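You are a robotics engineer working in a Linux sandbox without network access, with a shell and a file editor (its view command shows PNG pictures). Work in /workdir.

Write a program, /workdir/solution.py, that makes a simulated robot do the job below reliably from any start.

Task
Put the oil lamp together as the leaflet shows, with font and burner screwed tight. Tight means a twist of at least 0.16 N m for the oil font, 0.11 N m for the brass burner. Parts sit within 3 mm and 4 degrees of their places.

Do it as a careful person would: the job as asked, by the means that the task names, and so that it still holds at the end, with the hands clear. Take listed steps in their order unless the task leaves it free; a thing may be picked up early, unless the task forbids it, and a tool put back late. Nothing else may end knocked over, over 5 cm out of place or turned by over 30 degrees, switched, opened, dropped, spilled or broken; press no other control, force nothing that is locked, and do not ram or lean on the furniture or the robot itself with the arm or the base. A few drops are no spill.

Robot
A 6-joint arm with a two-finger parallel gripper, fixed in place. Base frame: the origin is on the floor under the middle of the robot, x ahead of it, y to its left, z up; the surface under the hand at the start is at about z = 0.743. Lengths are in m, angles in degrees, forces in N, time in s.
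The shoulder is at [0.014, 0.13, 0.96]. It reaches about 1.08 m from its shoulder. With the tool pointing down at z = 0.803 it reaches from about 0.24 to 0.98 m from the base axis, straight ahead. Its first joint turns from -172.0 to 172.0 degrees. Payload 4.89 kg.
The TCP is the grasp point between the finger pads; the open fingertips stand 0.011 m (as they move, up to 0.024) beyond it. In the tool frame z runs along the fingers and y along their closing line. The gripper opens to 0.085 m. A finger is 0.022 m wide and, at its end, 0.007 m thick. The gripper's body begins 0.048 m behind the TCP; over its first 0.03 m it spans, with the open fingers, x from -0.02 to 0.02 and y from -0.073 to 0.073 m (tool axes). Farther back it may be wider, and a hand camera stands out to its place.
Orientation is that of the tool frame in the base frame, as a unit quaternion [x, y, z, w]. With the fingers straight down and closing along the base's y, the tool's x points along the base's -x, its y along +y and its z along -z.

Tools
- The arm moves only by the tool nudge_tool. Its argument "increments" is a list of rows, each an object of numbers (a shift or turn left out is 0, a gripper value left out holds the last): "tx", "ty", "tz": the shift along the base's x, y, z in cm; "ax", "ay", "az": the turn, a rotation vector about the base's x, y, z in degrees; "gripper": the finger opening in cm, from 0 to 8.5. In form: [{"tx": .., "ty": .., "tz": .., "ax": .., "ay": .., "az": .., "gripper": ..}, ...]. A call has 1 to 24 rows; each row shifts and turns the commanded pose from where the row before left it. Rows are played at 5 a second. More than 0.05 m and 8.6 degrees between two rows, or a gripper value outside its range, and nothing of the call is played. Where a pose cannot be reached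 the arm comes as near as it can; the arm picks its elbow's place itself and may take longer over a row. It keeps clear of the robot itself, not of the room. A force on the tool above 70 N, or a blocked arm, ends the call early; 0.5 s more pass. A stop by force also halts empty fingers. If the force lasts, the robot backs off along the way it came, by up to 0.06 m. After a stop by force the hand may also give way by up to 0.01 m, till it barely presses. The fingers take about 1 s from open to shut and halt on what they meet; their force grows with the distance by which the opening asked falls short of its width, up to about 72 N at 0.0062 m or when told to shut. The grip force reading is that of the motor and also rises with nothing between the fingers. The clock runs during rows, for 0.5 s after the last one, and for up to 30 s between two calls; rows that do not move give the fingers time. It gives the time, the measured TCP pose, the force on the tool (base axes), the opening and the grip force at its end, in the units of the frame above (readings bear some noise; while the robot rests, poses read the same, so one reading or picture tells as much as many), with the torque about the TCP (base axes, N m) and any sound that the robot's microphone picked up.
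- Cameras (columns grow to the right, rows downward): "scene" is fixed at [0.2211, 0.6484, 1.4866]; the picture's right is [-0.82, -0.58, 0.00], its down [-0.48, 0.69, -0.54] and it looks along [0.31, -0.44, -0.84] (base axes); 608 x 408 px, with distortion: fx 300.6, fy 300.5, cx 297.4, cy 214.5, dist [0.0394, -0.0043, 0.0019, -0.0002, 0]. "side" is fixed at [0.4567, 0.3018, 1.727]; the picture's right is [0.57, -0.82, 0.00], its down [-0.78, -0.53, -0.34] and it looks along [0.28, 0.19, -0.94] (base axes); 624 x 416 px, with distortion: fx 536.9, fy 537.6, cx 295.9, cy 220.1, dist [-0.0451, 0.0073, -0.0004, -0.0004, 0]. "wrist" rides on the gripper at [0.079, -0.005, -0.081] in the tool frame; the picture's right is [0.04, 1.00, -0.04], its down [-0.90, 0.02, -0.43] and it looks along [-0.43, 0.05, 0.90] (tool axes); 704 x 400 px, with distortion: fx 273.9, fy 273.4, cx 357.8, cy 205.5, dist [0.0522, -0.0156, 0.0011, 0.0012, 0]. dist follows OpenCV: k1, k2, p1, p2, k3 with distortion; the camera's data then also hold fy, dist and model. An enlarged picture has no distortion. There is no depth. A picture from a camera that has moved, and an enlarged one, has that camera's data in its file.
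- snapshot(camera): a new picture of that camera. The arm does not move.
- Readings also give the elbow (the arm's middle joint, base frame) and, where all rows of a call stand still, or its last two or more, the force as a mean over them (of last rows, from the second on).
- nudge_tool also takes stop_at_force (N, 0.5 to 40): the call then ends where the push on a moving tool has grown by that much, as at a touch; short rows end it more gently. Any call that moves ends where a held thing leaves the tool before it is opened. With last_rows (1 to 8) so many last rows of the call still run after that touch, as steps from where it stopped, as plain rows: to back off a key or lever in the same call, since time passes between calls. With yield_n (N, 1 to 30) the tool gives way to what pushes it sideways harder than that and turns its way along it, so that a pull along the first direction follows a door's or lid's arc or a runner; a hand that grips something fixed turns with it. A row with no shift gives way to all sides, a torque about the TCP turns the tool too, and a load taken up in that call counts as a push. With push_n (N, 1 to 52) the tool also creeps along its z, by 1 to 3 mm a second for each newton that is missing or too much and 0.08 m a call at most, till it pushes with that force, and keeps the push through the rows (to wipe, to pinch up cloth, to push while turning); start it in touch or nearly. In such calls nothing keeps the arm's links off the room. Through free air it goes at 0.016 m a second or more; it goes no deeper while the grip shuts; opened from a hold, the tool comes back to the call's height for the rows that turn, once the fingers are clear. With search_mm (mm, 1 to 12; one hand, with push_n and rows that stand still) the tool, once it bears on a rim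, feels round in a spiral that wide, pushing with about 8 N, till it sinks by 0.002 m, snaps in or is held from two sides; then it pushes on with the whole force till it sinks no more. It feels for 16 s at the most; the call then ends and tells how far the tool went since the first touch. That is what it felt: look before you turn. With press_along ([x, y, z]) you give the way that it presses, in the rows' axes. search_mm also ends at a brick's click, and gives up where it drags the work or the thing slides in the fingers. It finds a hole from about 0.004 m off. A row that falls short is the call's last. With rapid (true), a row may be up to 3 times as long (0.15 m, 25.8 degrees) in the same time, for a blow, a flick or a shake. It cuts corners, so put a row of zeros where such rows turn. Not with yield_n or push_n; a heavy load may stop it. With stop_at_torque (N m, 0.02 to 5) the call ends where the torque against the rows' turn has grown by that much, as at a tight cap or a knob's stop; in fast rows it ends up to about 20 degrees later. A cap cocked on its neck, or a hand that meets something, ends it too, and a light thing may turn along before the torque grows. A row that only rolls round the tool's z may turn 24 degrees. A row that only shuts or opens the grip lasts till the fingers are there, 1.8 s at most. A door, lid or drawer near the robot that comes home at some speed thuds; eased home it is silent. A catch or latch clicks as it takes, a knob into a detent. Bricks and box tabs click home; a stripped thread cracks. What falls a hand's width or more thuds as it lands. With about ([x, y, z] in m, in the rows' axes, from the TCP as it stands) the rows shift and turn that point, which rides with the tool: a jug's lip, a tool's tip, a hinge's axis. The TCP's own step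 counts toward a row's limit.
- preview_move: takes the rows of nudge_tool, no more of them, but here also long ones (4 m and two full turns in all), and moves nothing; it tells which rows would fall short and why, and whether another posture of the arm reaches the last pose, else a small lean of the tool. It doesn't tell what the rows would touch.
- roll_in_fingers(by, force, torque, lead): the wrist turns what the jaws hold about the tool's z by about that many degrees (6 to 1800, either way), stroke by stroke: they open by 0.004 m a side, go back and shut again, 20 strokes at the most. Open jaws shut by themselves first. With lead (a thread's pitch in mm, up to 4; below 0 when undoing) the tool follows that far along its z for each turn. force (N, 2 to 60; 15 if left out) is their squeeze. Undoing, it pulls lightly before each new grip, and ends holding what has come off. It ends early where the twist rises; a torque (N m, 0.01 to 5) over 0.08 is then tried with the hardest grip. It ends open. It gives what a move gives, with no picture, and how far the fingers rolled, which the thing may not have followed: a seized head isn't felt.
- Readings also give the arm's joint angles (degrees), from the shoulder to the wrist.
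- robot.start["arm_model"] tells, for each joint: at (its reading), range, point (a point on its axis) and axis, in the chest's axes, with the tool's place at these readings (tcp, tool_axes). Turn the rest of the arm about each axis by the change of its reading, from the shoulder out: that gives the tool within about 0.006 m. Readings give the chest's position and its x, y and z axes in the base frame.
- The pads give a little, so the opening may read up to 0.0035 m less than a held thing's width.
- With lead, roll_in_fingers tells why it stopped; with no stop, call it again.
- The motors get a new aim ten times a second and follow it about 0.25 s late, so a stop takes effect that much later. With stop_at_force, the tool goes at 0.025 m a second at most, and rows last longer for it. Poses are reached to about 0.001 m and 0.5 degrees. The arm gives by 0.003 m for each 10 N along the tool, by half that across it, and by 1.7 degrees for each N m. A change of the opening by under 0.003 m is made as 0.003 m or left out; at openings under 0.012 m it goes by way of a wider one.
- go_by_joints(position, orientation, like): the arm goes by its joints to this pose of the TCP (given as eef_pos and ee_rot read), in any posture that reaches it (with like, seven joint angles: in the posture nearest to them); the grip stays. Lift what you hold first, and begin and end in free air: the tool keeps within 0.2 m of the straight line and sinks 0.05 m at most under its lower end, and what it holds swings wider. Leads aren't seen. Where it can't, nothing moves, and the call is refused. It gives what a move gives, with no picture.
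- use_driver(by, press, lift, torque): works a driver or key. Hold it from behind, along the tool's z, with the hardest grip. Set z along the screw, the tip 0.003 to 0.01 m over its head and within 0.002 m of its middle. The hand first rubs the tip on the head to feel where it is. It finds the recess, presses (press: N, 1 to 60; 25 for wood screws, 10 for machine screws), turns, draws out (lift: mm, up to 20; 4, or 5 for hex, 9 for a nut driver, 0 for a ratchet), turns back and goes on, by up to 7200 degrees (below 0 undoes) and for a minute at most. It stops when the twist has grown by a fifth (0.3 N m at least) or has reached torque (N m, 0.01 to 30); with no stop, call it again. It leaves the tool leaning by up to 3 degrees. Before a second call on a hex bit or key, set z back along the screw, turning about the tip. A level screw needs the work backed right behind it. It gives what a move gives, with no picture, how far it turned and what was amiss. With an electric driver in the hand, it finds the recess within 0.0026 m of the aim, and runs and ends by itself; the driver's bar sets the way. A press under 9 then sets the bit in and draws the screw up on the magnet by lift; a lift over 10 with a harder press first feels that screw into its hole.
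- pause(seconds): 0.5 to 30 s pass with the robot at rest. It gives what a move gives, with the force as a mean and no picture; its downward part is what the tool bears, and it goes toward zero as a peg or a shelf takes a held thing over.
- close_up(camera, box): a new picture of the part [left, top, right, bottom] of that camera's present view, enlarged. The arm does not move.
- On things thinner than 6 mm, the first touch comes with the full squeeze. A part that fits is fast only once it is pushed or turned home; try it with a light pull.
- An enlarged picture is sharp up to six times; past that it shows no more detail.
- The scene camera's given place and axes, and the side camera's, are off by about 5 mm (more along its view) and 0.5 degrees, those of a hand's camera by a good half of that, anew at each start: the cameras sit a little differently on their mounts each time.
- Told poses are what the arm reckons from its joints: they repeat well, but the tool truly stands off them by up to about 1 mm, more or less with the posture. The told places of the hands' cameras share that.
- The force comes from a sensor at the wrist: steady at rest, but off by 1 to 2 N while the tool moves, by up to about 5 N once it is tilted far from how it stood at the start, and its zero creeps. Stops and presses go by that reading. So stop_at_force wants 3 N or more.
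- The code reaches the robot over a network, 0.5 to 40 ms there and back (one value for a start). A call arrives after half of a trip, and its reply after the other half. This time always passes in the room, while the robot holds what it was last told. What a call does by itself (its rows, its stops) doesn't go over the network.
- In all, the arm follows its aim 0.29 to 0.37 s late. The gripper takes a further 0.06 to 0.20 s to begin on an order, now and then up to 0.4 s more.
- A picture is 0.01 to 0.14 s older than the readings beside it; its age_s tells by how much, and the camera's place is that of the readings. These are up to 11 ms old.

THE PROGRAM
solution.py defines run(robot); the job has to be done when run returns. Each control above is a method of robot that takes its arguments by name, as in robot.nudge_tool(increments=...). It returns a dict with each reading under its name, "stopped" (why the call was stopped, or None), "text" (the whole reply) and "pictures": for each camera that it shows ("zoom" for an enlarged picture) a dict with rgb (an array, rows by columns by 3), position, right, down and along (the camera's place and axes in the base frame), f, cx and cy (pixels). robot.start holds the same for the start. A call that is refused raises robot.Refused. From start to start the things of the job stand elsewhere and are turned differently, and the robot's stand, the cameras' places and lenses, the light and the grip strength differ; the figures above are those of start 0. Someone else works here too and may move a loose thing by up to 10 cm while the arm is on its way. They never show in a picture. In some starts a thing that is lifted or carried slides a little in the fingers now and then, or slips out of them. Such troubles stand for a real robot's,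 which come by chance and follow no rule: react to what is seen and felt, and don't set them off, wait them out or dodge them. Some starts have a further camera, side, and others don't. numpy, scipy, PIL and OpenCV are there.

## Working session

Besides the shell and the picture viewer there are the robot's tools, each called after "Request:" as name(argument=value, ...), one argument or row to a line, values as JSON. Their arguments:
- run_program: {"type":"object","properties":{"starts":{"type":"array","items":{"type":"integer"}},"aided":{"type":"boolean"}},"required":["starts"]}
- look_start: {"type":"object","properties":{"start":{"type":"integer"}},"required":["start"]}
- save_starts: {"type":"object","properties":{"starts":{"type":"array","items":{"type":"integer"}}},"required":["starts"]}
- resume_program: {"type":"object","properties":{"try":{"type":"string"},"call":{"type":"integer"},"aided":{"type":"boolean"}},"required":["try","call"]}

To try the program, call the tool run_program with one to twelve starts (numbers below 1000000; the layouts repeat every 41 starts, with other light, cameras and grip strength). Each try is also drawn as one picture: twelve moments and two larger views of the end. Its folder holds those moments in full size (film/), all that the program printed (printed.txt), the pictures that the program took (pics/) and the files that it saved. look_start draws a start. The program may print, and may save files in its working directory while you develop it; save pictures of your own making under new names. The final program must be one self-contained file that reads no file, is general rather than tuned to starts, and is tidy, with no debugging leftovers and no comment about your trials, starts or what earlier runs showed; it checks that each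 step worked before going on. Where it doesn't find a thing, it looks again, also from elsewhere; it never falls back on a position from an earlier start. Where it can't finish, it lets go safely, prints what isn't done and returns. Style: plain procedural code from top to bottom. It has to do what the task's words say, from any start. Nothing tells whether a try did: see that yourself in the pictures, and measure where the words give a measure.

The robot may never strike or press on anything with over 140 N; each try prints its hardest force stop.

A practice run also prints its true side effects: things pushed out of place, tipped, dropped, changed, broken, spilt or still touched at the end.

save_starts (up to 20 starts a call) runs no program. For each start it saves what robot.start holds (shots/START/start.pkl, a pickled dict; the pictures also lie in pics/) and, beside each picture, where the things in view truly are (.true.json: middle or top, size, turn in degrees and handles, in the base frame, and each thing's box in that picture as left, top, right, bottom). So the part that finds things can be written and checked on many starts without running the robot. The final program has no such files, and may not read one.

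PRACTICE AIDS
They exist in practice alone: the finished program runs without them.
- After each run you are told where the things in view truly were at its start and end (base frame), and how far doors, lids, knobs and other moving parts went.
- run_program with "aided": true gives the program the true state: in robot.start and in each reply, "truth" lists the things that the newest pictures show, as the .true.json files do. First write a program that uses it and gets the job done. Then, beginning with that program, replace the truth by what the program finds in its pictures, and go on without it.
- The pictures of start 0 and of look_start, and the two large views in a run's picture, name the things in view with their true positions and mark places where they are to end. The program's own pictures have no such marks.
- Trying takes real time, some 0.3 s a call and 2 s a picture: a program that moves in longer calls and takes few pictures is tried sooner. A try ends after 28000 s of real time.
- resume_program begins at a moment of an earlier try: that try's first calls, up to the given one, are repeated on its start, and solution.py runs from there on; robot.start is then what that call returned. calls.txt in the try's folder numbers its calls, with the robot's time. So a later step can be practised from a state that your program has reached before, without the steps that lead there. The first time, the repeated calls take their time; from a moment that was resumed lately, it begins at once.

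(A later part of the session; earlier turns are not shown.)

View /tmp/a.png

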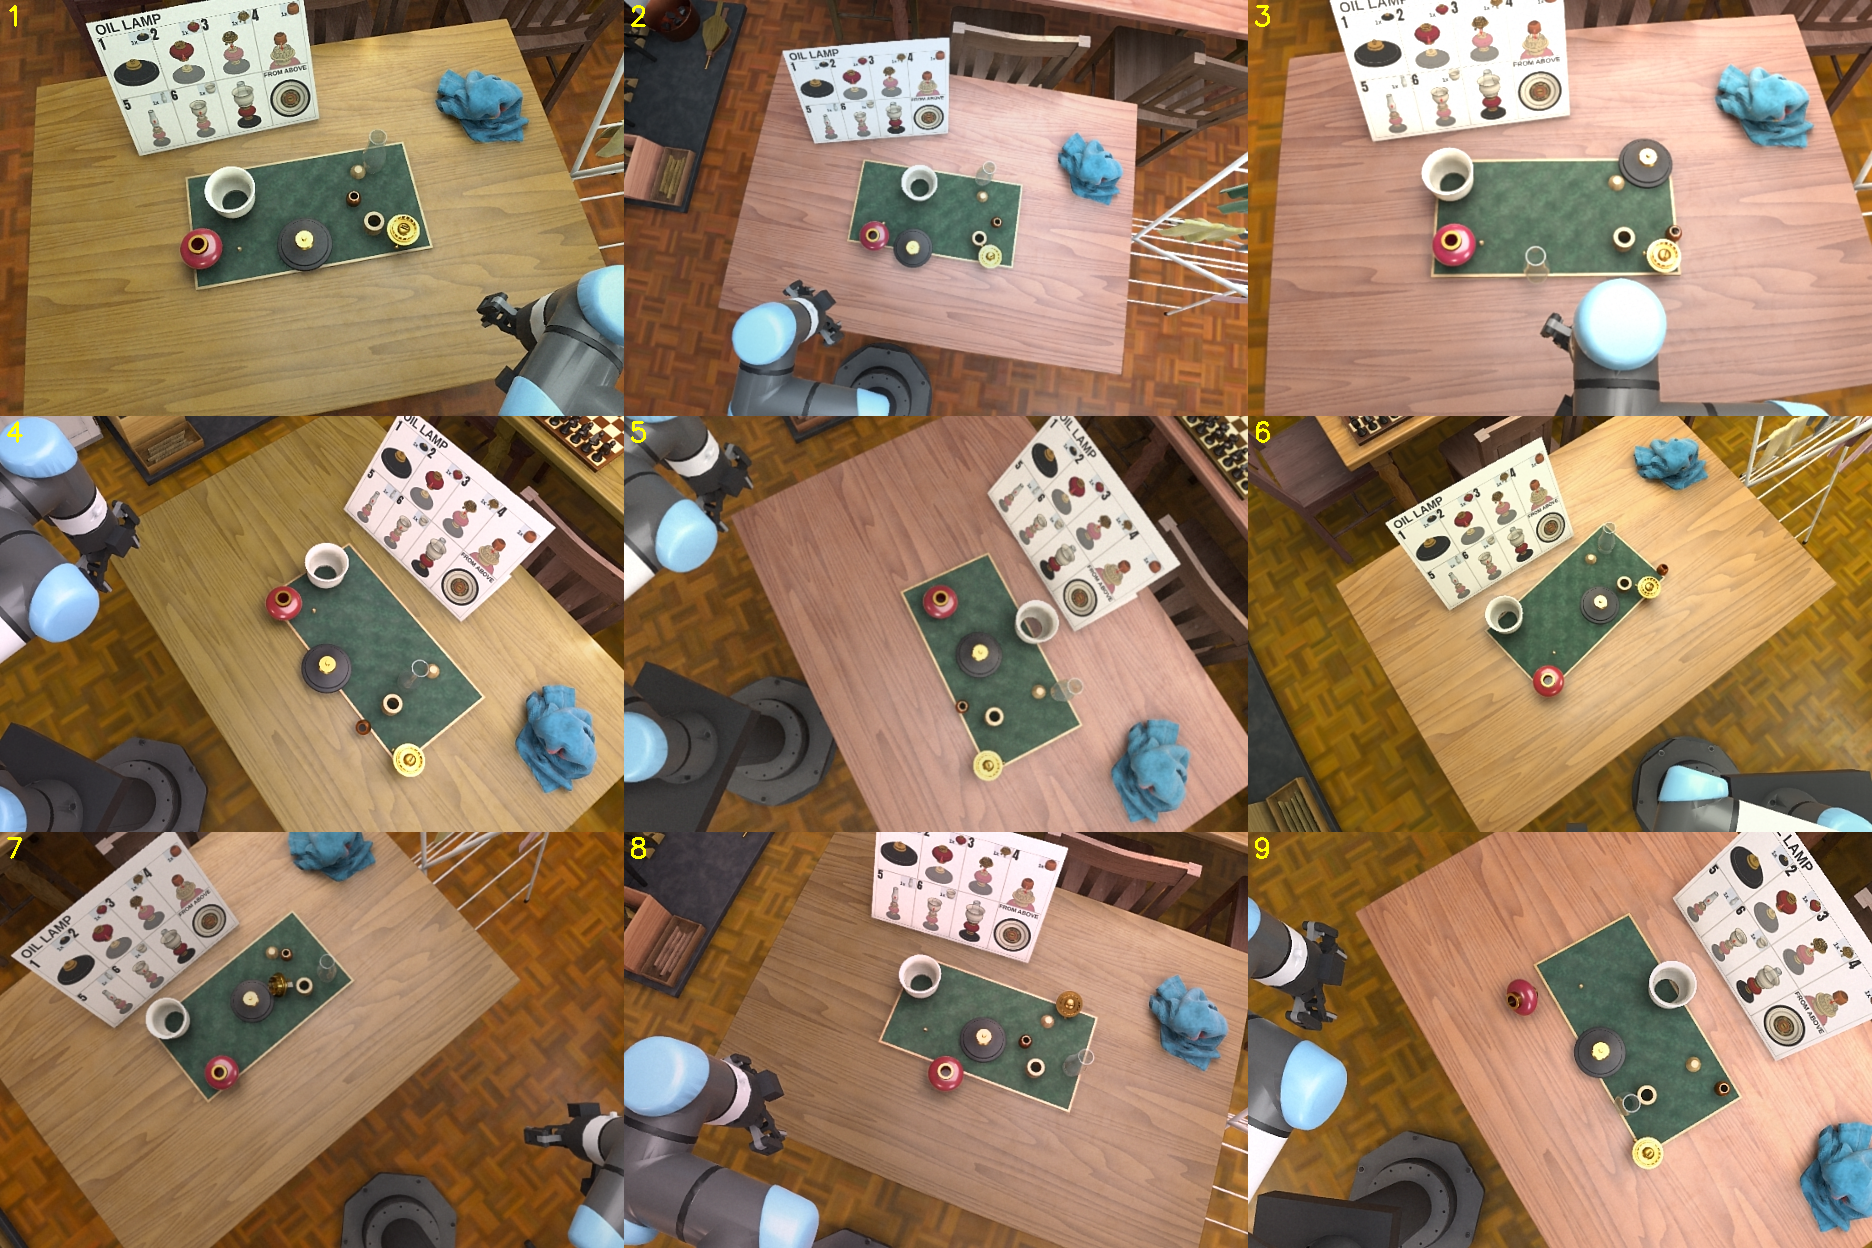

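View /tmp/b.png

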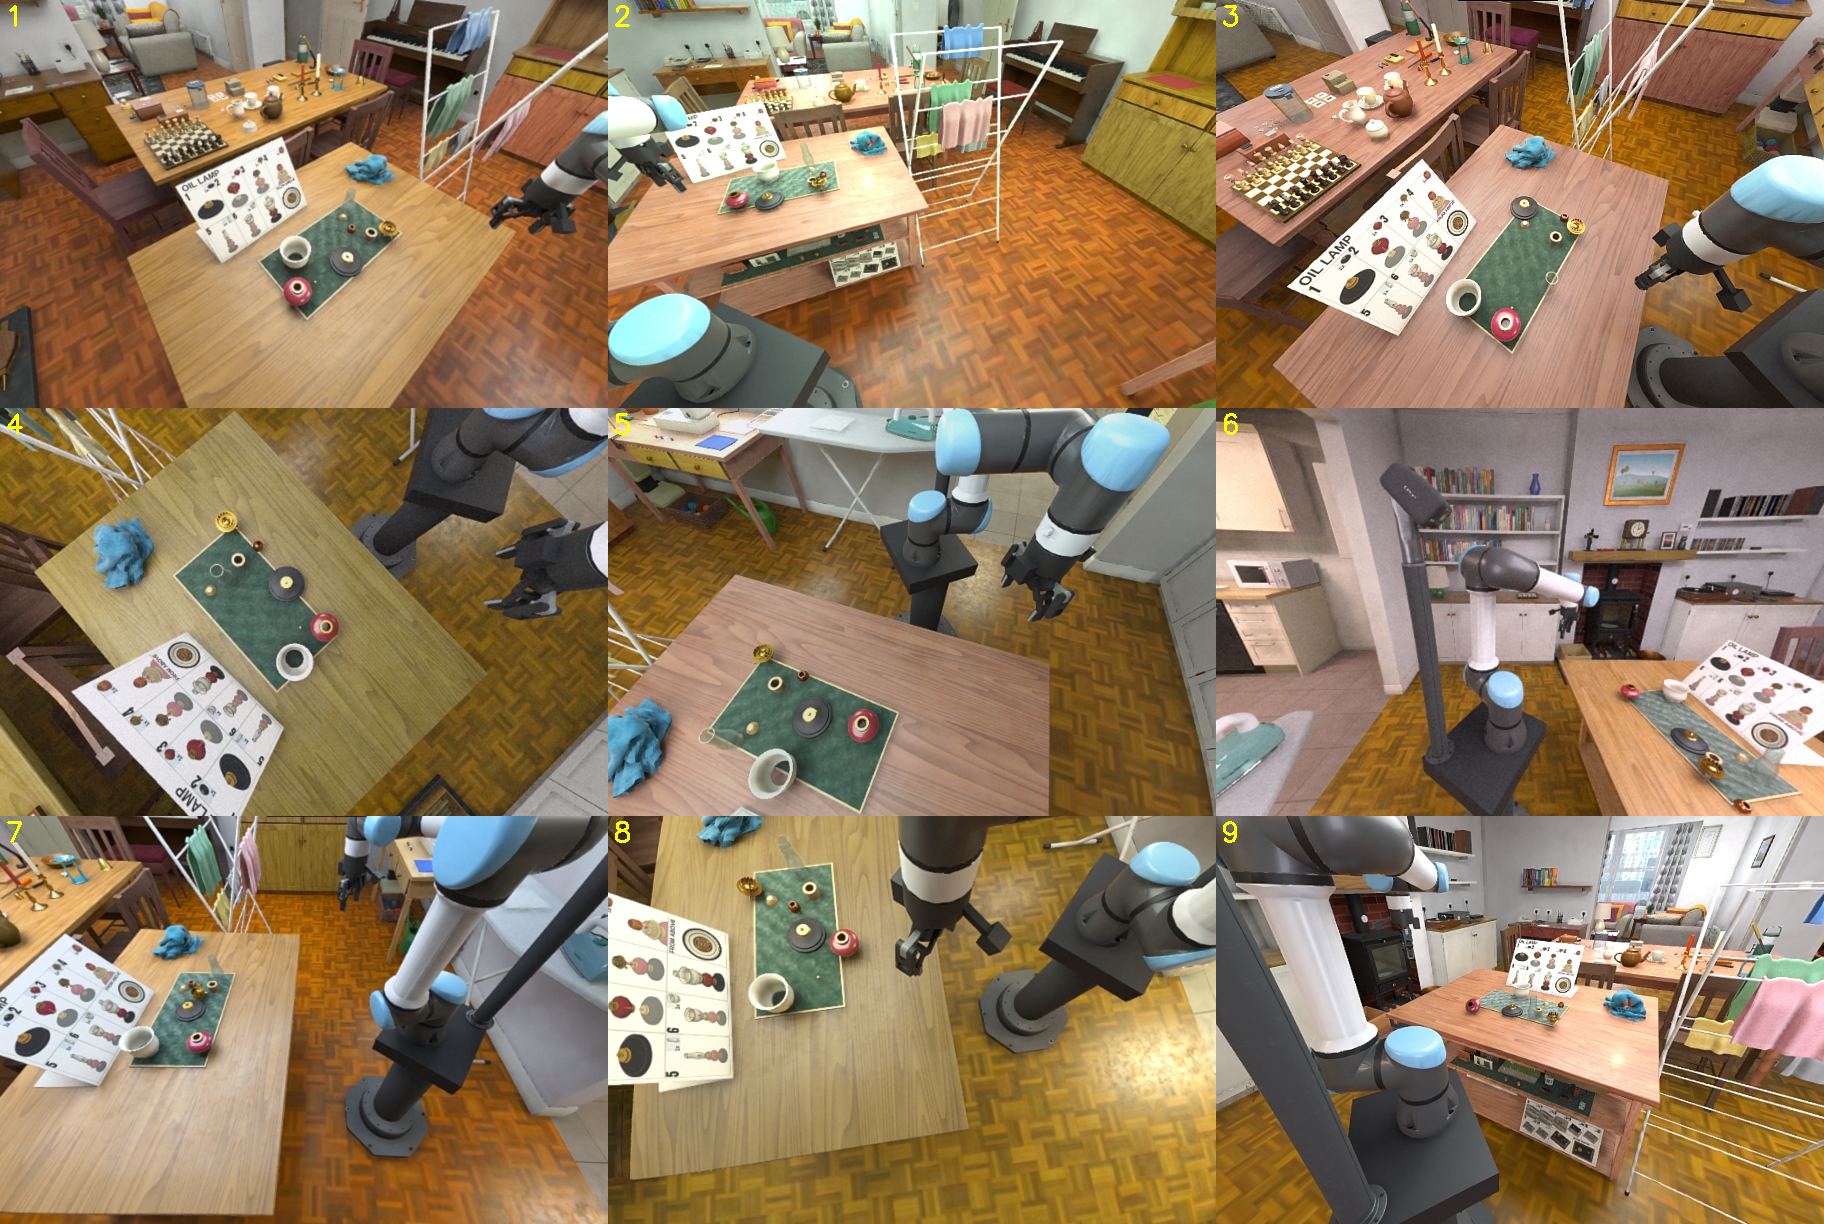

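```bash
mkdir -p /workdir/dev; cd /workdir; cat > dev/lib0.py <<'E'
import numpy as np, cv2, pickle
from scipy.spatial.transform import Rotation as Rot
S={}
def unit(v):
    v=np.asarray(v,float); return v/np.linalg.norm(v)
def note(r):
    S['r']=r
    if 'eef_pos' in r:
        S['p']=np.array(r['eef_pos']); S['R']=Rot.from_quat(r['ee_rot']).as_matrix()
    if r.get('truth'):
        t=r['truth']
        if isinstance(t,dict): t=t['things']
        for x in t: S.setdefault('T',{})[x['name'].split()[-1]]=x
    return r
def frame(z,x):
    z=unit(z); x=np.asarray(x,float); x=unit(x-z*(x@z)); return np.column_stack([x,np.cross(z,x),z])
def down(yaw):
    a=np.radians(yaw); return frame([0,0,-1],[-np.cos(a),-np.sin(a),0])
def rows_to(p0,R0,p,R,step=0.045,turn=8):
    d=np.asarray(p)-p0; w=np.degrees(Rot.from_matrix(R@R0.T).as_rotvec())
    n=max(1,int(np.ceil(max(np.linalg.norm(d)/step,np.linalg.norm(w)/turn))))
    return [dict(tx=d[0]*100/n,ty=d[1]*100/n,tz=d[2]*100/n,ax=w[0]/n,ay=w[1]/n,az=w[2]/n) for _ in range(n)]
def move(robot,p,R=None,step=0.045,turn=8,**kw):
    R=S['R'] if R is None else R
    rows=rows_to(S['p'],S['R'],p,R,step,turn)
    for i in range(0,len(rows),24):
        r=note(robot.nudge_tool(increments=rows[i:i+24],**kw))
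        if r['stopped']: print('stopped',r['stopped']); break
    return r
def grip(robot,w):
    return note(robot.nudge_tool(increments=[dict(gripper=w*100)]))
def proj(c,P):
    d=np.asarray(P,float)-c['position']; z=d@c['along']; x=d@c['right']/z; y=d@c['down']/z
    if 'dist' in c:
        k1,k2,p1,p2,_=c['dist']; r=x*x+y*y; k=1+k1*r+k2*r*r
        x,y=x*k+2*p1*x*y+p2*(r+2*x*x),y*k+p1*(r+2*y*y)+2*p2*x*y
    return np.stack([c['f']*x+c['cx'],c.get('fy',c['f'])*y+c['cy']],-1)
def save(name,c):
    cv2.imwrite(name+'.png',c['rgb'][:,:,::-1]); pickle.dump(dict(cam={k:v for k,v in c.items() if k!='rgb'},p=S['p'],R=S['R'],T=S.get('T')),open(name+'.pkl','wb'))
def init(robot):
    note(robot.start); c=robot.start['pictures']['wrist']; R=S['R']
    S['cam']=dict(c,position=R.T@(c['position']-S['p']),right=R.T@c['right'],down=R.T@c['down'],along=R.T@c['along'])
def wcam():
    c=S['cam'];R=S['R']; return dict(c,position=S['p']+R@c['position'],right=R@c['right'],down=R@c['down'],along=R@c['along'])
def zoom(robot,P,size,cam='wrist'):
    c=wcam() if cam=='wrist' else robot.start['pictures'][cam]
    u=proj(c,P); h=size/2*c['f']/((np.asarray(P)-c['position'])@c['along'])
    H,W=c['rgb'].shape[:2]
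    r=note(robot.close_up(camera=cam,box=[int(max(0,u[0]-h)),int(max(0,u[1]-h)),int(min(W,u[0]+h)),int(min(H,u[1]+h))]))
    return r['pictures']['zoom']
def look_at(robot,P,dist,yaw,elev):
    a=np.radians(yaw);e=np.radians(elev); h=np.array([np.cos(a),np.sin(a),0])
    al=h*np.cos(e)-np.array([0,0,np.sin(e)])
    t=e+np.radians(25.5); z=h*np.cos(t)-np.array([0,0,np.sin(t)])
    x=-h*np.sin(t)-np.array([0,0,np.cos(t)])
    R=frame(z,x); p=np.asarray(P)-al*dist-R@S['cam']['position']
    return move(robot,p,R)
E
cat > dev/e1.py <<'E'
def run(robot):
    init(robot); print(robot.start.keys()); print(robot.start['truth'])
    T=dict(S['T'])
    c=robot.close_up(camera='side',box=[85,0,325,160]); print(c['text'],{k:(v if k!='rgb' else v.shape) for k,v in c['pictures']['zoom'].items()}); save('leaf',c['pictures']['zoom'])
    for n in ['foot','font','burner','dome','chimney','shade']:
        P=np.array(T[n]['centre']); yaw=np.degrees(np.arctan2(P[1],P[0]))
        for el in (85,55):
            r=look_at(robot,P,0.26,yaw,el)
            print(r['text'], list(r['pictures']))
            save(f'{n}_{el}',zoom(robot,P,max(T[n]['size'])*1.35))
E
cat dev/lib0.py dev/e1.py > solution.py
```

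```text
(no output)
```

Request:
run_program(
  starts=[1],
  aided=true,
)

```text
start 1: the program ran to its end; ended at 24 s after 25 calls; force stops 0; side effects: none; picture: runs/005_start1/film.png
truly, at the start (base frame, m): lamp foot middle [0.506, 0.551, 0.777], turned 156.0 degrees; copper flame dome middle [0.65, 0.536, 0.765], turned 13.0 degrees; glass chimney middle [0.744, 0.557, 0.816], turned -51.0 degrees; tulip shade middle [0.481, 0.727, 0.792], turned 50.0 degrees; oil font middle [0.357, 0.698, 0.787], turned -120.0 degrees; brass burner middle [0.646, 0.407, 0.785], turned -73.0 degrees
truly, at the end (base frame, m): lamp foot middle [0.506, 0.551, 0.777], turned 156.0 degrees; copper flame dome middle [0.65, 0.536, 0.765], turned 13.0 degrees; glass chimney middle [0.744, 0.557, 0.816], turned -51.0 degrees; tulip shade middle [0.481, 0.727, 0.792], turned 50.0 degrees; oil font middle [0.357, 0.698, 0.787], turned -120.0 degrees; brass burner middle [0.646, 0.407, 0.785], turned -73.0 degrees; lamp parts board middle [0.564, 0.599, 0.766], turned -40.0 degrees; oil lamp leaflet middle [0.651, 0.929, 0.878], turned -37.0 degrees
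.0001], [-0.0001, 1.0, -0.0001], [0.0001, 0.0001, 1.0]] []
time_s: 17.4
eef_pos: [0.6038, 0.4984, 0.907]
ee_rot: [-0.339, 0.937, 0.026, 0.078]
ft_force: [-0.4, 0.5, 0.1]
wrist_torque: [-0.05, -0.03, -0.03]
width: 0.085
finger_force: 0.0
joint angles: [31.7, 34.3, 0.0, 83.3, 127.0, 88.9, -8.0]
elbow: [0.2601, 0.1319, 1.3109]
joints allow a turn about the tool's z of: [180.0, -160.0]
chest position: [-0.0001, 0.0, 0.96]
chest axes: [[1.0, 0.0, 0.0], [0.0, 1.0, 0.0], [0.0, 0.0, 1.0]] []
time_s: 19.2
eef_pos: [0.7061, 0.5453, 0.9472]
ee_rot: [-0.322, 0.942, -0.026, -0.086]
ft_force: [0.1, 0.6, -1.2]
wrist_torque: [-0.1, 0.05, 0.04]
width: 0.085
finger_force: 0.0
joint angles: [31.3, 72.1, 0.0, 1.1, 63.0, 90.7, -6.4]
elbow: [0.4021, 0.2159, 1.0901]
out of reach, approached as far as the arm can: row 4 (row 4: joint 3 at its end (1 is at the shoulder); short by 0.026 m and 4.0 degrees)
joints allow a turn about the tool's z of: [180.0, -160.0]
chest position: [0.0, 0.0001, 0.96]
chest axes: [[1.0, 0.0, 0.0], [0.0, 1.0, 0.0], [0.0, 0.0, 1.0]] []
time_s: 20.7
eef_pos: [0.6962, 0.5232, 0.9577]
ee_rot: [-0.314, 0.946, 0.023, 0.079]
ft_force: [-0.4, 0.7, -0.7]
wrist_torque: [-0.09, -0.07, -0.03]
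width: 0.085
finger_force: 0.1
joint angles: [29.8, 43.4, 0.0, 59.6, 112.5, 89.1, -6.8]
elbow: [0.3102, 0.1509, 1.269]
joints allow a turn about the tool's z of: [180.0, -160.0]
chest position: [-0.0001, 0.0001, 0.96]
chest axes: [[1.0, 0.0, 0.0], [0.0, 1.0, 0.0], [0.0, 0.0, 1.0]] []
time_s: 22.8
eef_pos: [0.5478, 0.6812, 0.9475]
ee_rot: [-0.427, 0.899, -0.051, -0.088]
ft_force: [-0.7, 0.7, -1.6]
wrist_torque: [-0.13, -0.06, 0.03]
width: 0.085
finger_force: 0.1
joint angles: [45.8, 70.6, 0.0, 4.2, 63.2, 92.0, -4.8]
elbow: [0.3341, 0.292, 1.101]
out of reach, approached as far as the arm can: row 6 (row 6: joint 3 at its end (1 is at the shoulder); short by 0.042 m and 5.0 degrees)
joints allow a turn about the tool's z of: [180.0, -170.0]
chest position: [0.0, 0.0001, 0.96]
chest axes: [[1.0, 0.0001, 0.0], [-0.0001, 1.0, 0.0], [0.0, 0.0, 1.0]] []
time_s: 24.4
eef_pos: [0.4477, 0.6786, 0.9341]
ee_rot: [-0.474, 0.877, 0.038, 0.071]
ft_force: [-0.7, 0.4, -0.5]
wrist_torque: [-0.03, -0.1, -0.04]
width: 0.085
finger_force: 0.1
joint angles: [50.1, 38.5, 0.0, 71.8, 119.4, 89.0, -6.6]
elbow: [0.2241, 0.207, 1.2929]
joints allow a turn about the tool's z of: [180.0, -160.0]
chest position: [-0.0001, 0.0, 0.96]
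chest axes: [[1.0, 0.0001, 0.0], [-0.0001, 1.0, 0.0], [0.0, 0.0, 1.0]] []
```

```bash
cd /workdir/runs/005_start1; ls . pics film; head -c 2500 printed.txt; cat calls.txt | head -8; cat > /workdir/dev/tile.py <<'E'
import sys,cv2,numpy as np,os
def tile(fs,out,n=4,sz=480,label=True):
    ims=[]
    for f in fs:
        im=cv2.imread(f) if isinstance(f,str) else f
        k=sz/max(im.shape[:2]); im=cv2.resize(im,None,fx=k,fy=k,interpolation=cv2.INTER_AREA if k<1 else cv2.INTER_CUBIC)
        if label and isinstance(f,str): cv2.putText(im,os.path.basename(f)[:-4],(3,14),0,0.5,(0,255,255),1)
        ims.append(im)
    H=max(i.shape[0] for i in ims);W=max(i.shape[1] for i in ims)
    ims=[cv2.copyMakeBorder(i,0,H-i.shape[0],0,W-i.shape[1],0) for i in ims]
    while len(ims)%n: ims.append(ims[0]*0)
    cv2.imwrite(out,np.vstack([np.hstack(ims[i:i+n]) for i in range(0,len(ims),n)]))
if __name__=='__main__': tile(sys.argv[4:],sys.argv[1],int(sys.argv[2]),int(sys.argv[3]))
E
python3 /workdir/dev/tile.py /tmp/a.png 4 450 *_?5.png
```

```text
.:
burner_55.pkl
burner_55.png
burner_85.pkl
burner_85.png
calls.txt
chimney_55.pkl
chimney_55.png
chimney_85.pkl
chimney_85.png
dome_55.pkl
dome_55.png
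dome_85.pkl
dome_85.png
film
film.png
font_55.pkl
font_55.png
font_85.pkl
font_85.png
foot_55.pkl
foot_55.png
foot_85.pkl
foot_85.png
leaf.pkl
leaf.png
pics
printed.txt
shade_55.pkl
shade_55.png
shade_85.pkl
shade_85.png
solution.py

film:
00_0s.png
01_0s.png
02_6s.png
03_6s.png
04_14s.png
05_14s.png
06_19s.png
07_19s.png
08_24s.png
09_24s.png
10_24s.png
11_24s.png

pics:
000_scene.json
000_scene.png
000_side.json
000_side.png
000_wrist.json
000_wrist.png
001_zoom.json
001_zoom.png
003_zoom.json
003_zoom.png
005_zoom.json
005_zoom.png
008_zoom.json
008_zoom.png
010_zoom.json
010_zoom.png
012_zoom.json
012_zoom.png
015_zoom.json
015_zoom.png
017_zoom.json
017_zoom.png
019_zoom.json
019_zoom.png
022_zoom.json
022_zoom.png
024_zoom.json
024_zoom.png
026_zoom.json
026_zoom.png
029_zoom.json
029_zoom.png
dict_keys(['stopped', 'text', 'time_s', 'eef_pos', 'ee_rot', 'ft_force', 'wrist_torque', 'width', 'finger_force', 'joint angles', 'elbow', 'chest position', 'chest axes', 'truth', 'pictures', 'arm_model'])
[{'name': 'lamp foot', 'centre': [0.506, 0.551, 0.777], 'size': [0.116, 0.116, 0.047], 'yaw': 156.0, 'tilt': 0, 'foot_top_z': [0.754, 0.801]}, {'name': 'copper flame dome', 'centre': [0.65, 0.536, 0.765], 'size': [0.033, 0.031, 0.023], 'yaw': 13.0, 'tilt': 0, 'foot_top_z': [0.754, 0.777]}, {'name': 'glass chimney', 'centre': [0.744, 0.557, 0.816], 'size': [0.052, 0.052, 0.125], 'yaw': -51.0, 'tilt': 0, 'foot_top_z': [0.754, 0.878]}, {'name': 'tulip shade', 'centre': [0.481, 0.727, 0.792], 'size': [0.102, 0.102, 0.076], 'yaw': 50.0, 'tilt': 0, 'foot_top_z': [0.754, 0.83]}, {'name': 'oil font', 'centre': [0.357, 0.698, 0.787], 'size': [0.086, 0.086, 0.066], 'yaw': -120.0, 'tilt': 0, 'foot_top_z': [0.754, 0.82]}, {'name': 'brass burner', 'centre': [0.646, 0.407, 0.785], 'size':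 [0.066, 0.072, 0.062], 'yaw': -73.0, 'tilt': 0, 'foot_top_z': [0.754, 0.816]}]
2.52 times; it has an f, cx and cy of its own {'position': array([0.289 , 0.3213, 1.7386]), 'right': array([ 0.6379, -0.7701,  0.    ]), 'down': array([-0.7184, -0.5951, -0.3601]), 'along': array([ 0.2773,  0.2297, -0.9329]), 'f': 1246.1, 'cx': 610.9, 'cy': 551.2, 'age_s': 0.101, 'rgb': (414, 624, 3)}
time_s: 2.9
eef_pos: [0.5185, 0.567, 0.9293]
ee_rot: [-0.394, 0.902, -0.071, -0.164]
ft_force: [-0.3, 0.0, -1.8]
wrist_torque: [-0.09, 0.0, 0.05]
width: 0.085
finger_force: 0.1
joint angles: [41.2, 48.9, 0.0, 48.2, 76.6, 92.1, -5.6]
elbow: [0.2968, 0.216, 1.2391]
joints allow a turn about the tool's z of: [180.0, -170.0]
chest position: [0.0, 0.0001, 0.96]
chest axes: [[1.0, 0.0001, 0.0], [-0.0001, 1.0, 0.0], [0.0, 0.0, 1.0]] []
time_s: 4.4
eef_pos: [0.4662, 0.5086, 0.9198]
ee_rot: [-0.402, 0.912, 0.032, 0.078]
ft_force: [-0.1, 0.4, -0.2]
wrist_torque: [-0.04, -0.01, -0.02]
width: 0.085
finger_force: 0.0
joint angles: [39.0, 22.9, 0.0, 99.4, 132.0, 88.7, -8.5]
elbow: [0.1841, 0.1099, 1.3508]
joints allow a turn about the tool's z of: [180.0, -160.0]
chest position: [-0.0001, 0.0, 0.96]
chest axes: [[1.0, 0.0, 0.0], [0.0, 1.0, 0.0001], [0.0, -0.0001, 1.0]] []
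time_s: 6.5
eef_pos: [0.3649, 0.7167, 0.9382]
ee_rot: [-0.513, 0.84, -0.092, -0.151]
ft_force: [0.4, 0.8, -1.3]
wrist_torque: [-0.21, 0.05, 0.03]
width: 0.085
finger_force: 0.1
joint angles: [57.6, 59.9, 0.0, 26.2, 65.8, 91.8, -4.8]
elbow: [0.2509, 0.314,1 0.0 s close_up
2 2.9 s nudge_tool
3 2.9 s close_up
4 4.4 s nudge_tool
5 4.4 s close_up
6 6.5 s nudge_tool
7 6.5 s close_up
8 8.0 s nudge_tool
```

View /tmp/a.png

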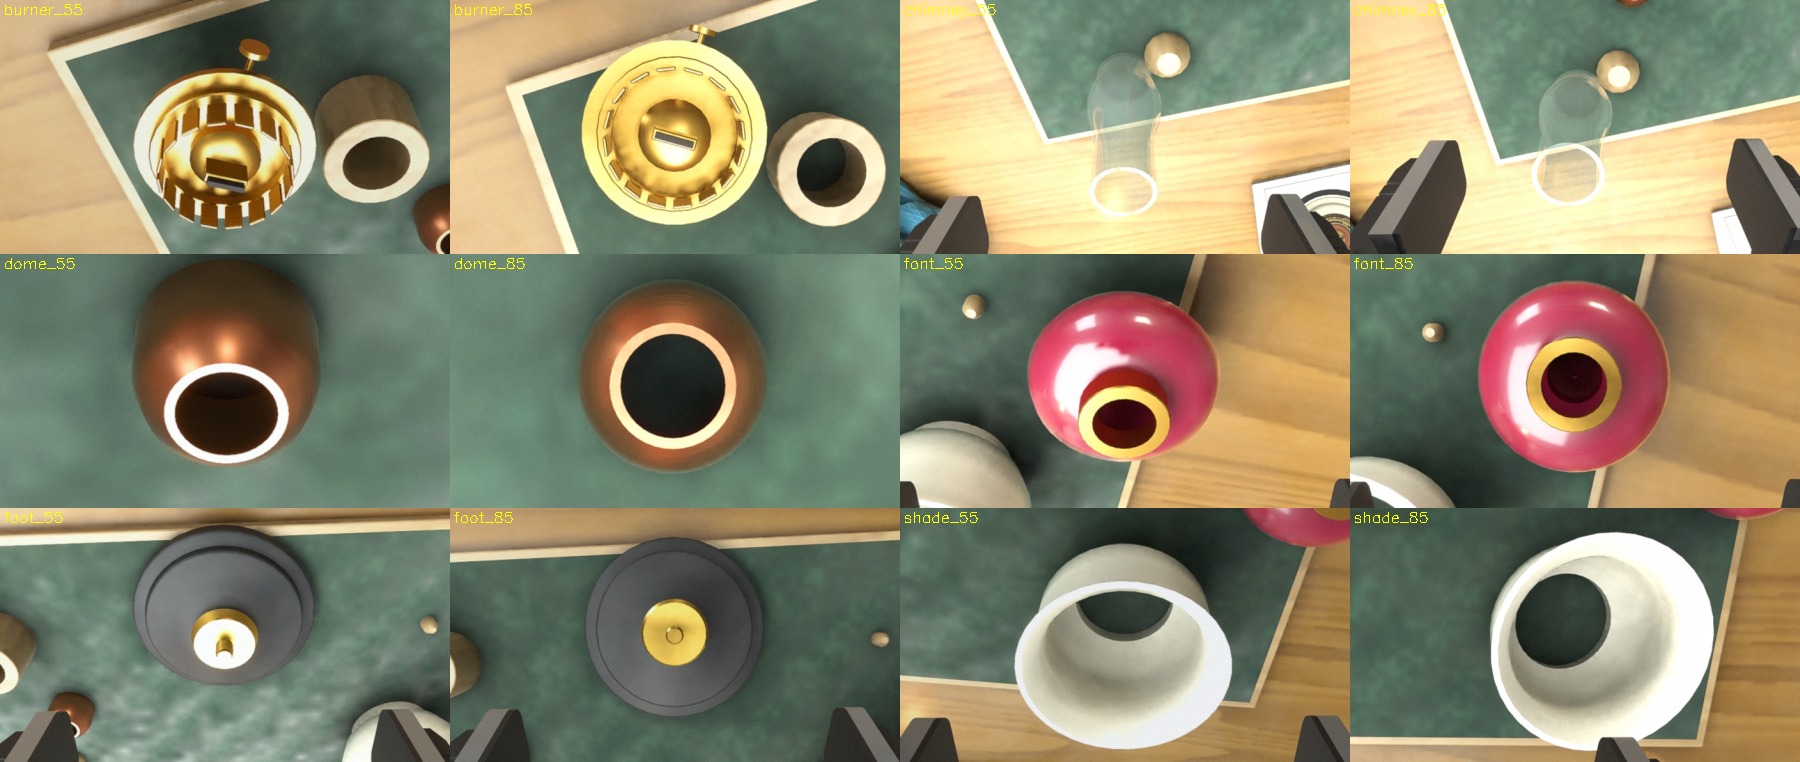

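View /workdir/runs/005_start1/leaf.png

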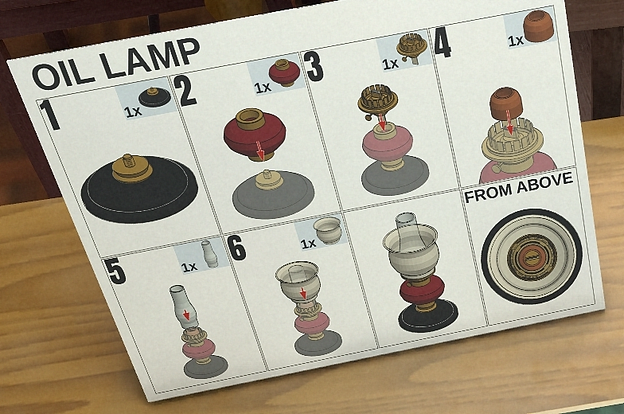

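```bash
cd /workdir; cat > dev/e2.py <<'E'
def brief(r): return {k:r[k] for k in ('time_s','eef_pos','ft_force','wrist_torque','width','finger_force','stopped')}
def run(robot):
    init(robot)
    T=dict(S['T']); side=robot.start['pictures']['side']
    for i,b in enumerate([[160,10,260,80],[230,0,330,70],[125,80,225,155],[220,60,320,135]]):
        save(f'leaf{i}',robot.close_up(camera='side',box=b)['pictures']['zoom'])
    show=np.array([0.55,0.5,1.2]); v=unit(show-side['position'])
    zt=unit(np.cross(v,[0,0,1])); 
    if zt[1]>0: zt=-zt
    for n,dz,off,w in [('none',0,0,0),('font',0.012,0,0.06),('burner',-0.012,0,0.085),('dome',0.003,0,0.05),('chimney',-0.005,0,0.06),('shade',0.002,0.048,0.03),('foot',-0.001,0,0.06)]:
        if n!='none':
            P=np.array(T[n]['centre']); yaw=np.degrees(np.arctan2(P[1],P[0])); top=T[n]['foot_top_z'][1]
            if n=='burner': yaw+=70
            R=down(yaw); g=np.array([P[0],P[1],top+dz])-R[:,1]*off
            move(robot,[g[0],g[1],0.96],R); grip(robot,w)
            r=move(robot,g,R,stop_at_force=6); print(n,brief(r))
            save(n+'_pre',note(robot.snapshot(camera='wrist'))['pictures']['wrist'])
            r=grip(robot,0); print(brief(r)); r=robot.pause(seconds=0.6);print(brief(r))
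            move(robot,[g[0],g[1],0.96],R); r=robot.pause(seconds=0.6);print(brief(r))
            save(n+'_held',note(robot.snapshot(camera='wrist'))['pictures']['wrist'])
        move(robot,[0.5,0.45,1.1],down(40))
        Rs=frame(zt,v)
        r=move(robot,show,Rs); print(r['text'])
        if n=='none':
            for w in (0.085,0.06,0.04,0.02,0):
                grip(robot,w); save(f'grip{w}',zoom(robot,show-zt*0.06,0.2,'side'))
            r=move(robot,show,frame(zt,Rs[:,1])); save(f'gripside',zoom(robot,show-zt*0.09,0.3,'side'))
        else:
            note(robot.snapshot(camera='side'))
            P=np.array(S['T'][n]['centre'])
            save(n+'_prof',zoom(robot,P,max(T[n]['size'])*1.15,'side'))
            move(robot,show,frame(zt*0.7-v*0.7,v)); note(robot.snapshot(camera='side')); P=np.array(S['T'][n]['centre'])
            save(n+'_under',zoom(robot,P,max(T[n]['size'])*1.15,'side'))
        move(robot,[0.5,0.45,1.1],down(40))
        if n!='none':
            move(robot,[g[0],g[1],0.96],R); move(robot,g+[0,0,0.01],R); move(robot,g,R,stop_at_force=5); grip(robot,w); move(robot,[g[0],g[1],0.96],R)
E
cat dev/lib0.py dev/e2.py > solution.py; python3 -c "
import pickle,numpy as np
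for s in (0,1,4,7,30,83):
    m=pickle.load(open(f'shots/{s}/start.pkl','rb'));a=m['arm_model'];p=np.array(a['point']+[a['tcp']])
    print(m['chest position'],a['range'],p[0],np.linalg.norm(np.diff(p,axis=0),axis=1).round(4))
"
```

```text
[0.0, 0.0, 0.96] [[-170.0, 170.0], [-95.0, 112.0], [0.0, 0.0], [2.0, 164.0], [-66.0, 273.0], [-170.0, 170.0], [-175.0, 175.0]] [0.06 0.   0.  ] [0.138  0.     0.4447 0.392  0.127  0.1414 0.142 ]
[0.0, 0.0001, 0.96] [[-170.0, 170.0], [-95.0, 112.0], [0.0, 0.0], [2.0, 164.0], [-66.0, 273.0], [-170.0, 170.0], [-175.0, 175.0]] [0.06 0.   0.  ] [0.138  0.     0.4447 0.392  0.127  0.1415 0.142 ]
[0.0001, -0.0001, 0.9601] [[-170.0, 170.0], [-95.0, 112.0], [0.0, 0.0], [2.0, 164.0], [-66.0, 273.0], [-170.0, 170.0], [-175.0, 175.0]] [0.06 0.   0.  ] [0.138  0.     0.4447 0.3921 0.127  0.1415 0.142 ]
[-0.0, 0.0001, 0.96] [[-170.0, 170.0], [-95.0, 112.0], [0.0, 0.0], [2.0, 164.0], [-66.0, 273.0], [-170.0, 170.0], [-175.0, 175.0]] [0.06 0.   0.  ] [0.1379 0.     0.4448 0.392  0.1271 0.1415 0.1421]
[0.0, -0.0002, 0.9601] [[-170.0, 170.0], [-95.0, 112.0], [0.0, 0.0], [2.0, 164.0], [-66.0, 273.0], [-170.0, 170.0], [-175.0, 175.0]] [0.06 0.   0.  ] [0.138  0.     0.4448 0.392  0.1269 0.1415 0.1421]
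[0.0, -0.0001, 0.96] [[-170.0, 170.0], [-95.0, 112.0], [0.0, 0.0], [2.0, 164.0], [-66.0, 273.0], [-170.0, 170.0], [-175.0, 175.0]] [0.06 0.   0.  ] [0.138  0.     0.4447 0.3919 0.127  0.1415 0.142 ]
```

Request:
run_program(
  starts=[1],
  aided=true,
)

```text
start 1: the program ran to its end; ended at 215 s after 151 calls; force stops 0; side effects: none; picture: runs/006_start1/film.png
truly, at the start (base frame, m): lamp foot middle [0.506, 0.551, 0.777], turned 156.0 degrees; copper flame dome middle [0.65, 0.536, 0.765], turned 13.0 degrees; glass chimney middle [0.744, 0.557, 0.816], turned -51.0 degrees; tulip shade middle [0.481, 0.727, 0.792], turned 50.0 degrees; oil font middle [0.357, 0.698, 0.787], turned -120.0 degrees; brass burner middle [0.646, 0.407, 0.785], turned -73.0 degrees
truly, at the end (base frame, m): lamp foot middle [0.506, 0.551, 0.777], turned 156.0 degrees; copper flame dome middle [0.65, 0.536, 0.765], turned 12.0 degrees; glass chimney middle [0.744, 0.557, 0.816], turned -42.0 degrees; tulip shade middle [0.527, 0.689, 0.792], turned 56.0 degrees; oil font middle [0.355, 0.696, 0.787], turned -130.0 degrees; brass burner middle [0.646, 0.408, 0.785], turned -73.0 degrees; lamp parts board middle [0.564, 0.599, 0.766], turned -40.0 degrees; oil lamp leaflet middle [0.651, 0.929, 0.878], turned -37.0 degrees
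{'time_s': 158.6, 'eef_pos': [0.5195, 0.7024, 0.84], 'ft_force': [-5.3, 2.3, 13.5], 'wrist_torque': [0.7, 1.02, 0.07], 'width': 0.0086, 'finger_force': 80.4, 'stopped': None}
{'time_s': 159.8, 'eef_pos': [0.5195, 0.7024, 0.84], 'ft_force': [-5.2, 2.2, 13.9], 'wrist_torque': [0.7, 1.04, 0.06], 'width': 0.0082, 'finger_force': 80.5, 'stopped': None}
stopped stopped in row 3: the held thing left the tool; the commanded pose is now the measured one
{'time_s': 162.4, 'eef_pos': [0.5223, 0.6987, 0.9515], 'ft_force': [-0.1, 0.4, 0.2], 'wrist_torque': [-0.05, -0.02, -0.03], 'width': 0.0, 'finger_force': 64.7, 'stopped': None}
time_s: 168.9
eef_pos: [0.5472, 0.4959, 1.1915]
ee_rot: [0.425, 0.609, -0.143, 0.654]
ft_force: [1.0, 2.9, -1.5]
wrist_torque: [-0.18, -0.14, -0.36]
width: 0.0
finger_force: 64.6
joint angles: [53.9, 44.4, 0.0, 39.7, 22.2, 167.4, 175.0]
elbow: [0.2287, 0.2438, 1.2641]
out of reach, approached as far as the arm can: row 17 (row 17: joint 6 at its end (1 is at the shoulder); short by 0.004 m and 5.0 degrees)
joints allow a turn about the tool's z of: [0.0, -350.0]
chest position: [0.0, 0.0002, 0.96]
chest axes: [[1.0, 0.0, 0.0], [0.0, 1.0, -0.0001], [0.0, 0.0001, 1.0]]
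foot {'time_s': 191.5, 'eef_pos': [0.5065, 0.5511, 0.8007], 'ft_force': [-0.1, 0.7, 0.4], 'wrist_torque': [-0.09, -0.01, 0.01], 'width': 0.0601, 'finger_force': 0.1, 'stopped': None}
{'time_s': 193.2, 'eef_pos': [0.5065, 0.5511, 0.8008], 'ft_force': [1.5, -1.1, 0.1], 'wrist_torque': [0.14, 0.11, -0.01], 'width': 0.0398, 'finger_force': 76.0, 'stopped': None}
{'time_s': 194.3, 'eef_pos': [0.5065, 0.551, 0.8007], 'ft_force': [-1.9, 2.1, -0.8], 'wrist_torque': [-0.17, -0.1, 0.02], 'width': 0.0398, 'finger_force': 76.0, 'stopped': None}
{'time_s': 196.9, 'eef_pos': [0.5056, 0.5512, 0.9593], 'ft_force': [-0.4, 1.0, -11.2], 'wrist_torque': [-0.13, -0.04, -0.02], 'width': 0.0398, 'finger_force': 76.4, 'stopped': None}
time_s: 201.7
eef_pos: [0.5325, 0.4836, 1.164]
ee_rot: [0.215, 0.816, -0.118, 0.523]
ft_force: [0.2, 2.3, -10.3]
wrist_torque: [0.05, 0.33, -0.29]
width: 0.0398
finger_force: 75.8
joint angles: [52.6, 22.9, 0.0, 84.7, 127.9, 153.1, 69.6]
elbow: [0.155, 0.136, 1.3509]
out of reach, approached as far as the arm can: row 13 (row 13: the arm would meet the robot's body; short by 0.007 m and 8.0 degrees)
joints allow a turn about the tool's z of: [100.0, -240.0]
chest position: [0.0002, 0.0002, 0.96]
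chest axes: [[1.0, 0.0, -0.0002], [0.0, 1.0, -0.0002], [0.0002, 0.0002, 1.0]]
```

```bash
cd /workdir/runs/006_start1; grep -E "^(\w+ )?\{|stopped|out of" printed.txt | sed "s/'//g" | cut -c1-230;  python3 /workdir/dev/tile.py /tmp/a.png 4 480 *_prof.png *_under.png leaf?.png; python3 /workdir/dev/tile.py /tmp/b.png 4 450 grip*.png *_held.png
```

```text
out of reach, approached as far as the arm can: row 11 (row 11: the arm would meet the robots body; short by 0.003 m and 4.0 degrees)
font {time_s: 29.6, eef_pos: [0.3573, 0.6982, 0.8322], ft_force: [0.2, 0.9, -0.7], wrist_torque: [-0.12, 0.06, 0.01], width: 0.0605, finger_force: 0.1, stopped: None}
{time_s: 31.3, eef_pos: [0.3569, 0.698, 0.8323], ft_force: [-0.6, 0.0, -0.4], wrist_torque: [-0.02, 0.01, 0.02], width: 0.0374, finger_force: 80.8, stopped: None}
{time_s: 32.4, eef_pos: [0.3569, 0.698, 0.8323], ft_force: [-1.2, 0.2, -0.4], wrist_torque: [-0.04, -0.02, 0.02], width: 0.0374, finger_force: 80.7, stopped: None}
{time_s: 34.8, eef_pos: [0.357, 0.6981, 0.9595], ft_force: [-0.4, 0.6, -2.8], wrist_torque: [-0.08, -0.03, -0.03], width: 0.0374, finger_force: 81.1, stopped: None}
out of reach, approached as far as the arm can: row 13 (row 13: the arm would meet the robots body; short by 0.007 m and 8.0 degrees)
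burner {time_s: 63.1, eef_pos: [0.646, 0.407, 0.8037], ft_force: [-0.2, 0.4, 0.4], wrist_torque: [-0.07, -0.01, 0.01], width: 0.085, finger_force: 0.0, stopped: None}
{time_s: 65.5, eef_pos: [0.646, 0.4071, 0.804], ft_force: [-0.2, 0.5, 1.0], wrist_torque: [-0.06, -0.02, 0.01], width: 0.0722, finger_force: 76.6, stopped: None}
{time_s: 66.6, eef_pos: [0.646, 0.4071, 0.804], ft_force: [-0.2, 0.5, 0.9], wrist_torque: [-0.07, -0.05, 0.01], width: 0.0722, finger_force: 76.1, stopped: None}
{time_s: 69.2, eef_pos: [0.6462, 0.4071, 0.9594], ft_force: [-0.4, 0.8, -2.5], wrist_torque: [-0.1, -0.05, 0.0], width: 0.0722, finger_force: 76.4, stopped: None}
out of reach, approached as far as the arm can: row 12 (row 12: the arm would meet the robots body; short by 0.007 m and 8.0 degrees)
dome {time_s: 97.7, eef_pos: [0.6503, 0.5357, 0.7798], ft_force: [-0.4, 0.4, -0.2], wrist_torque: [-0.07, -0.06, 0.0], width: 0.0503, finger_force: 0.0, stopped: None}
{time_s: 99.3, eef_pos: [0.6503, 0.5357, 0.7798], ft_force: [-0.3, 0.3, 0.0], wrist_torque: [-0.05, -0.04, 0.01], width: 0.0324, finger_force: 80.7, stopped: None}
{time_s: 100.4, eef_pos: [0.6503, 0.5357, 0.7798], ft_force: [-0.3, 0.3, 0.1], wrist_torque: [-0.05, -0.04, 0.0], width: 0.0324, finger_force: 81.1, stopped: None}
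{time_s: 103.2, eef_pos: [0.6498, 0.5363, 0.9598], ft_force: [-0.3, 0.9, -0.6], wrist_torque: [-0.15, -0.05, 0.0], width: 0.0324, finger_force: 80.7, stopped: None}
out of reach, approached as far as the arm can: row 13 (row 13: the arm would meet the robots body; short by 0.007 m and 8.0 degrees)
chimney {time_s: 126.3, eef_pos: [0.7431, 0.5571, 0.8725], ft_force: [-0.2, 0.6, 0.1], wrist_torque: [-0.07, -0.03, 0.02], width: 0.0601, finger_force: 0.0, stopped: None}
{time_s: 128.0, eef_pos: [0.7432, 0.5571, 0.8728], ft_force: [-0.2, 0.6, 0.2], wrist_torque: [-0.08, -0.03, 0.01], width: 0.0374, finger_force: 76.3, stopped: None}
{time_s: 129.1, eef_pos: [0.7432, 0.5571, 0.8728], ft_force: [0.0, 0.6, 0.2], wrist_torque: [-0.08, -0.01, 0.01], width: 0.0374, finger_force: 76.0, stopped: None}
{time_s: 131.3, eef_pos: [0.7439, 0.5574, 0.9601], ft_force: [-0.4, 0.7, -1.8], wrist_torque: [-0.1, -0.03, 0.0], width: 0.0374, finger_force: 76.5, stopped: None}
out of reach, approached as far as the arm can: row 13 (row 13: the arm would meet the robots body; short by 0.007 m and 8.0 degrees)
shade {time_s: 156.5, eef_pos: [0.5214, 0.7009, 0.832], ft_force: [0.0, 0.1, -0.5], wrist_torque: [0.0, 0.0, 0.02], width: 0.03, finger_force: 0.1, stopped: None}
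{time_s: 158.6, eef_pos: [0.5195, 0.7024, 0.84], ft_force: [-5.3, 2.3, 13.5], wrist_torque: [0.7, 1.02, 0.07], width: 0.0086, finger_force: 80.4, stopped: None}
{time_s: 159.8, eef_pos: [0.5195, 0.7024, 0.84], ft_force: [-5.2, 2.2, 13.9], wrist_torque: [0.7, 1.04, 0.06], width: 0.0082, finger_force: 80.5, stopped: None}
stopped stopped in row 3: the held thing left the tool; the commanded pose is now the measured one
{time_s: 162.4, eef_pos: [0.5223, 0.6987, 0.9515], ft_force: [-0.1, 0.4, 0.2], wrist_torque: [-0.05, -0.02, -0.03], width: 0.0, finger_force: 64.7, stopped: None}
out of reach, approached as far as the arm can: row 17 (row 17: joint 6 at its end (1 is at the shoulder); short by 0.004 m and 5.0 degrees)
foot {time_s: 191.5, eef_pos: [0.5065, 0.5511, 0.8007], ft_force: [-0.1, 0.7, 0.4], wrist_torque: [-0.09, -0.01, 0.01], width: 0.0601, finger_force: 0.1, stopped: None}
{time_s: 193.2, eef_pos: [0.5065, 0.5511, 0.8008], ft_force: [1.5, -1.1, 0.1], wrist_torque: [0.14, 0.11, -0.01], width: 0.0398, finger_force: 76.0, stopped: None}
{time_s: 194.3, eef_pos: [0.5065, 0.551, 0.8007], ft_force: [-1.9, 2.1, -0.8], wrist_torque: [-0.17, -0.1, 0.02], width: 0.0398, finger_force: 76.0, stopped: None}
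{time_s: 196.9, eef_pos: [0.5056, 0.5512, 0.9593], ft_force: [-0.4, 1.0, -11.2], wrist_torque: [-0.13, -0.04, -0.02], width: 0.0398, finger_force: 76.4, stopped: None}
out of reach, approached as far as the arm can: row 13 (row 13: the arm would meet the robots body; short by 0.007 m and 8.0 degrees)
```

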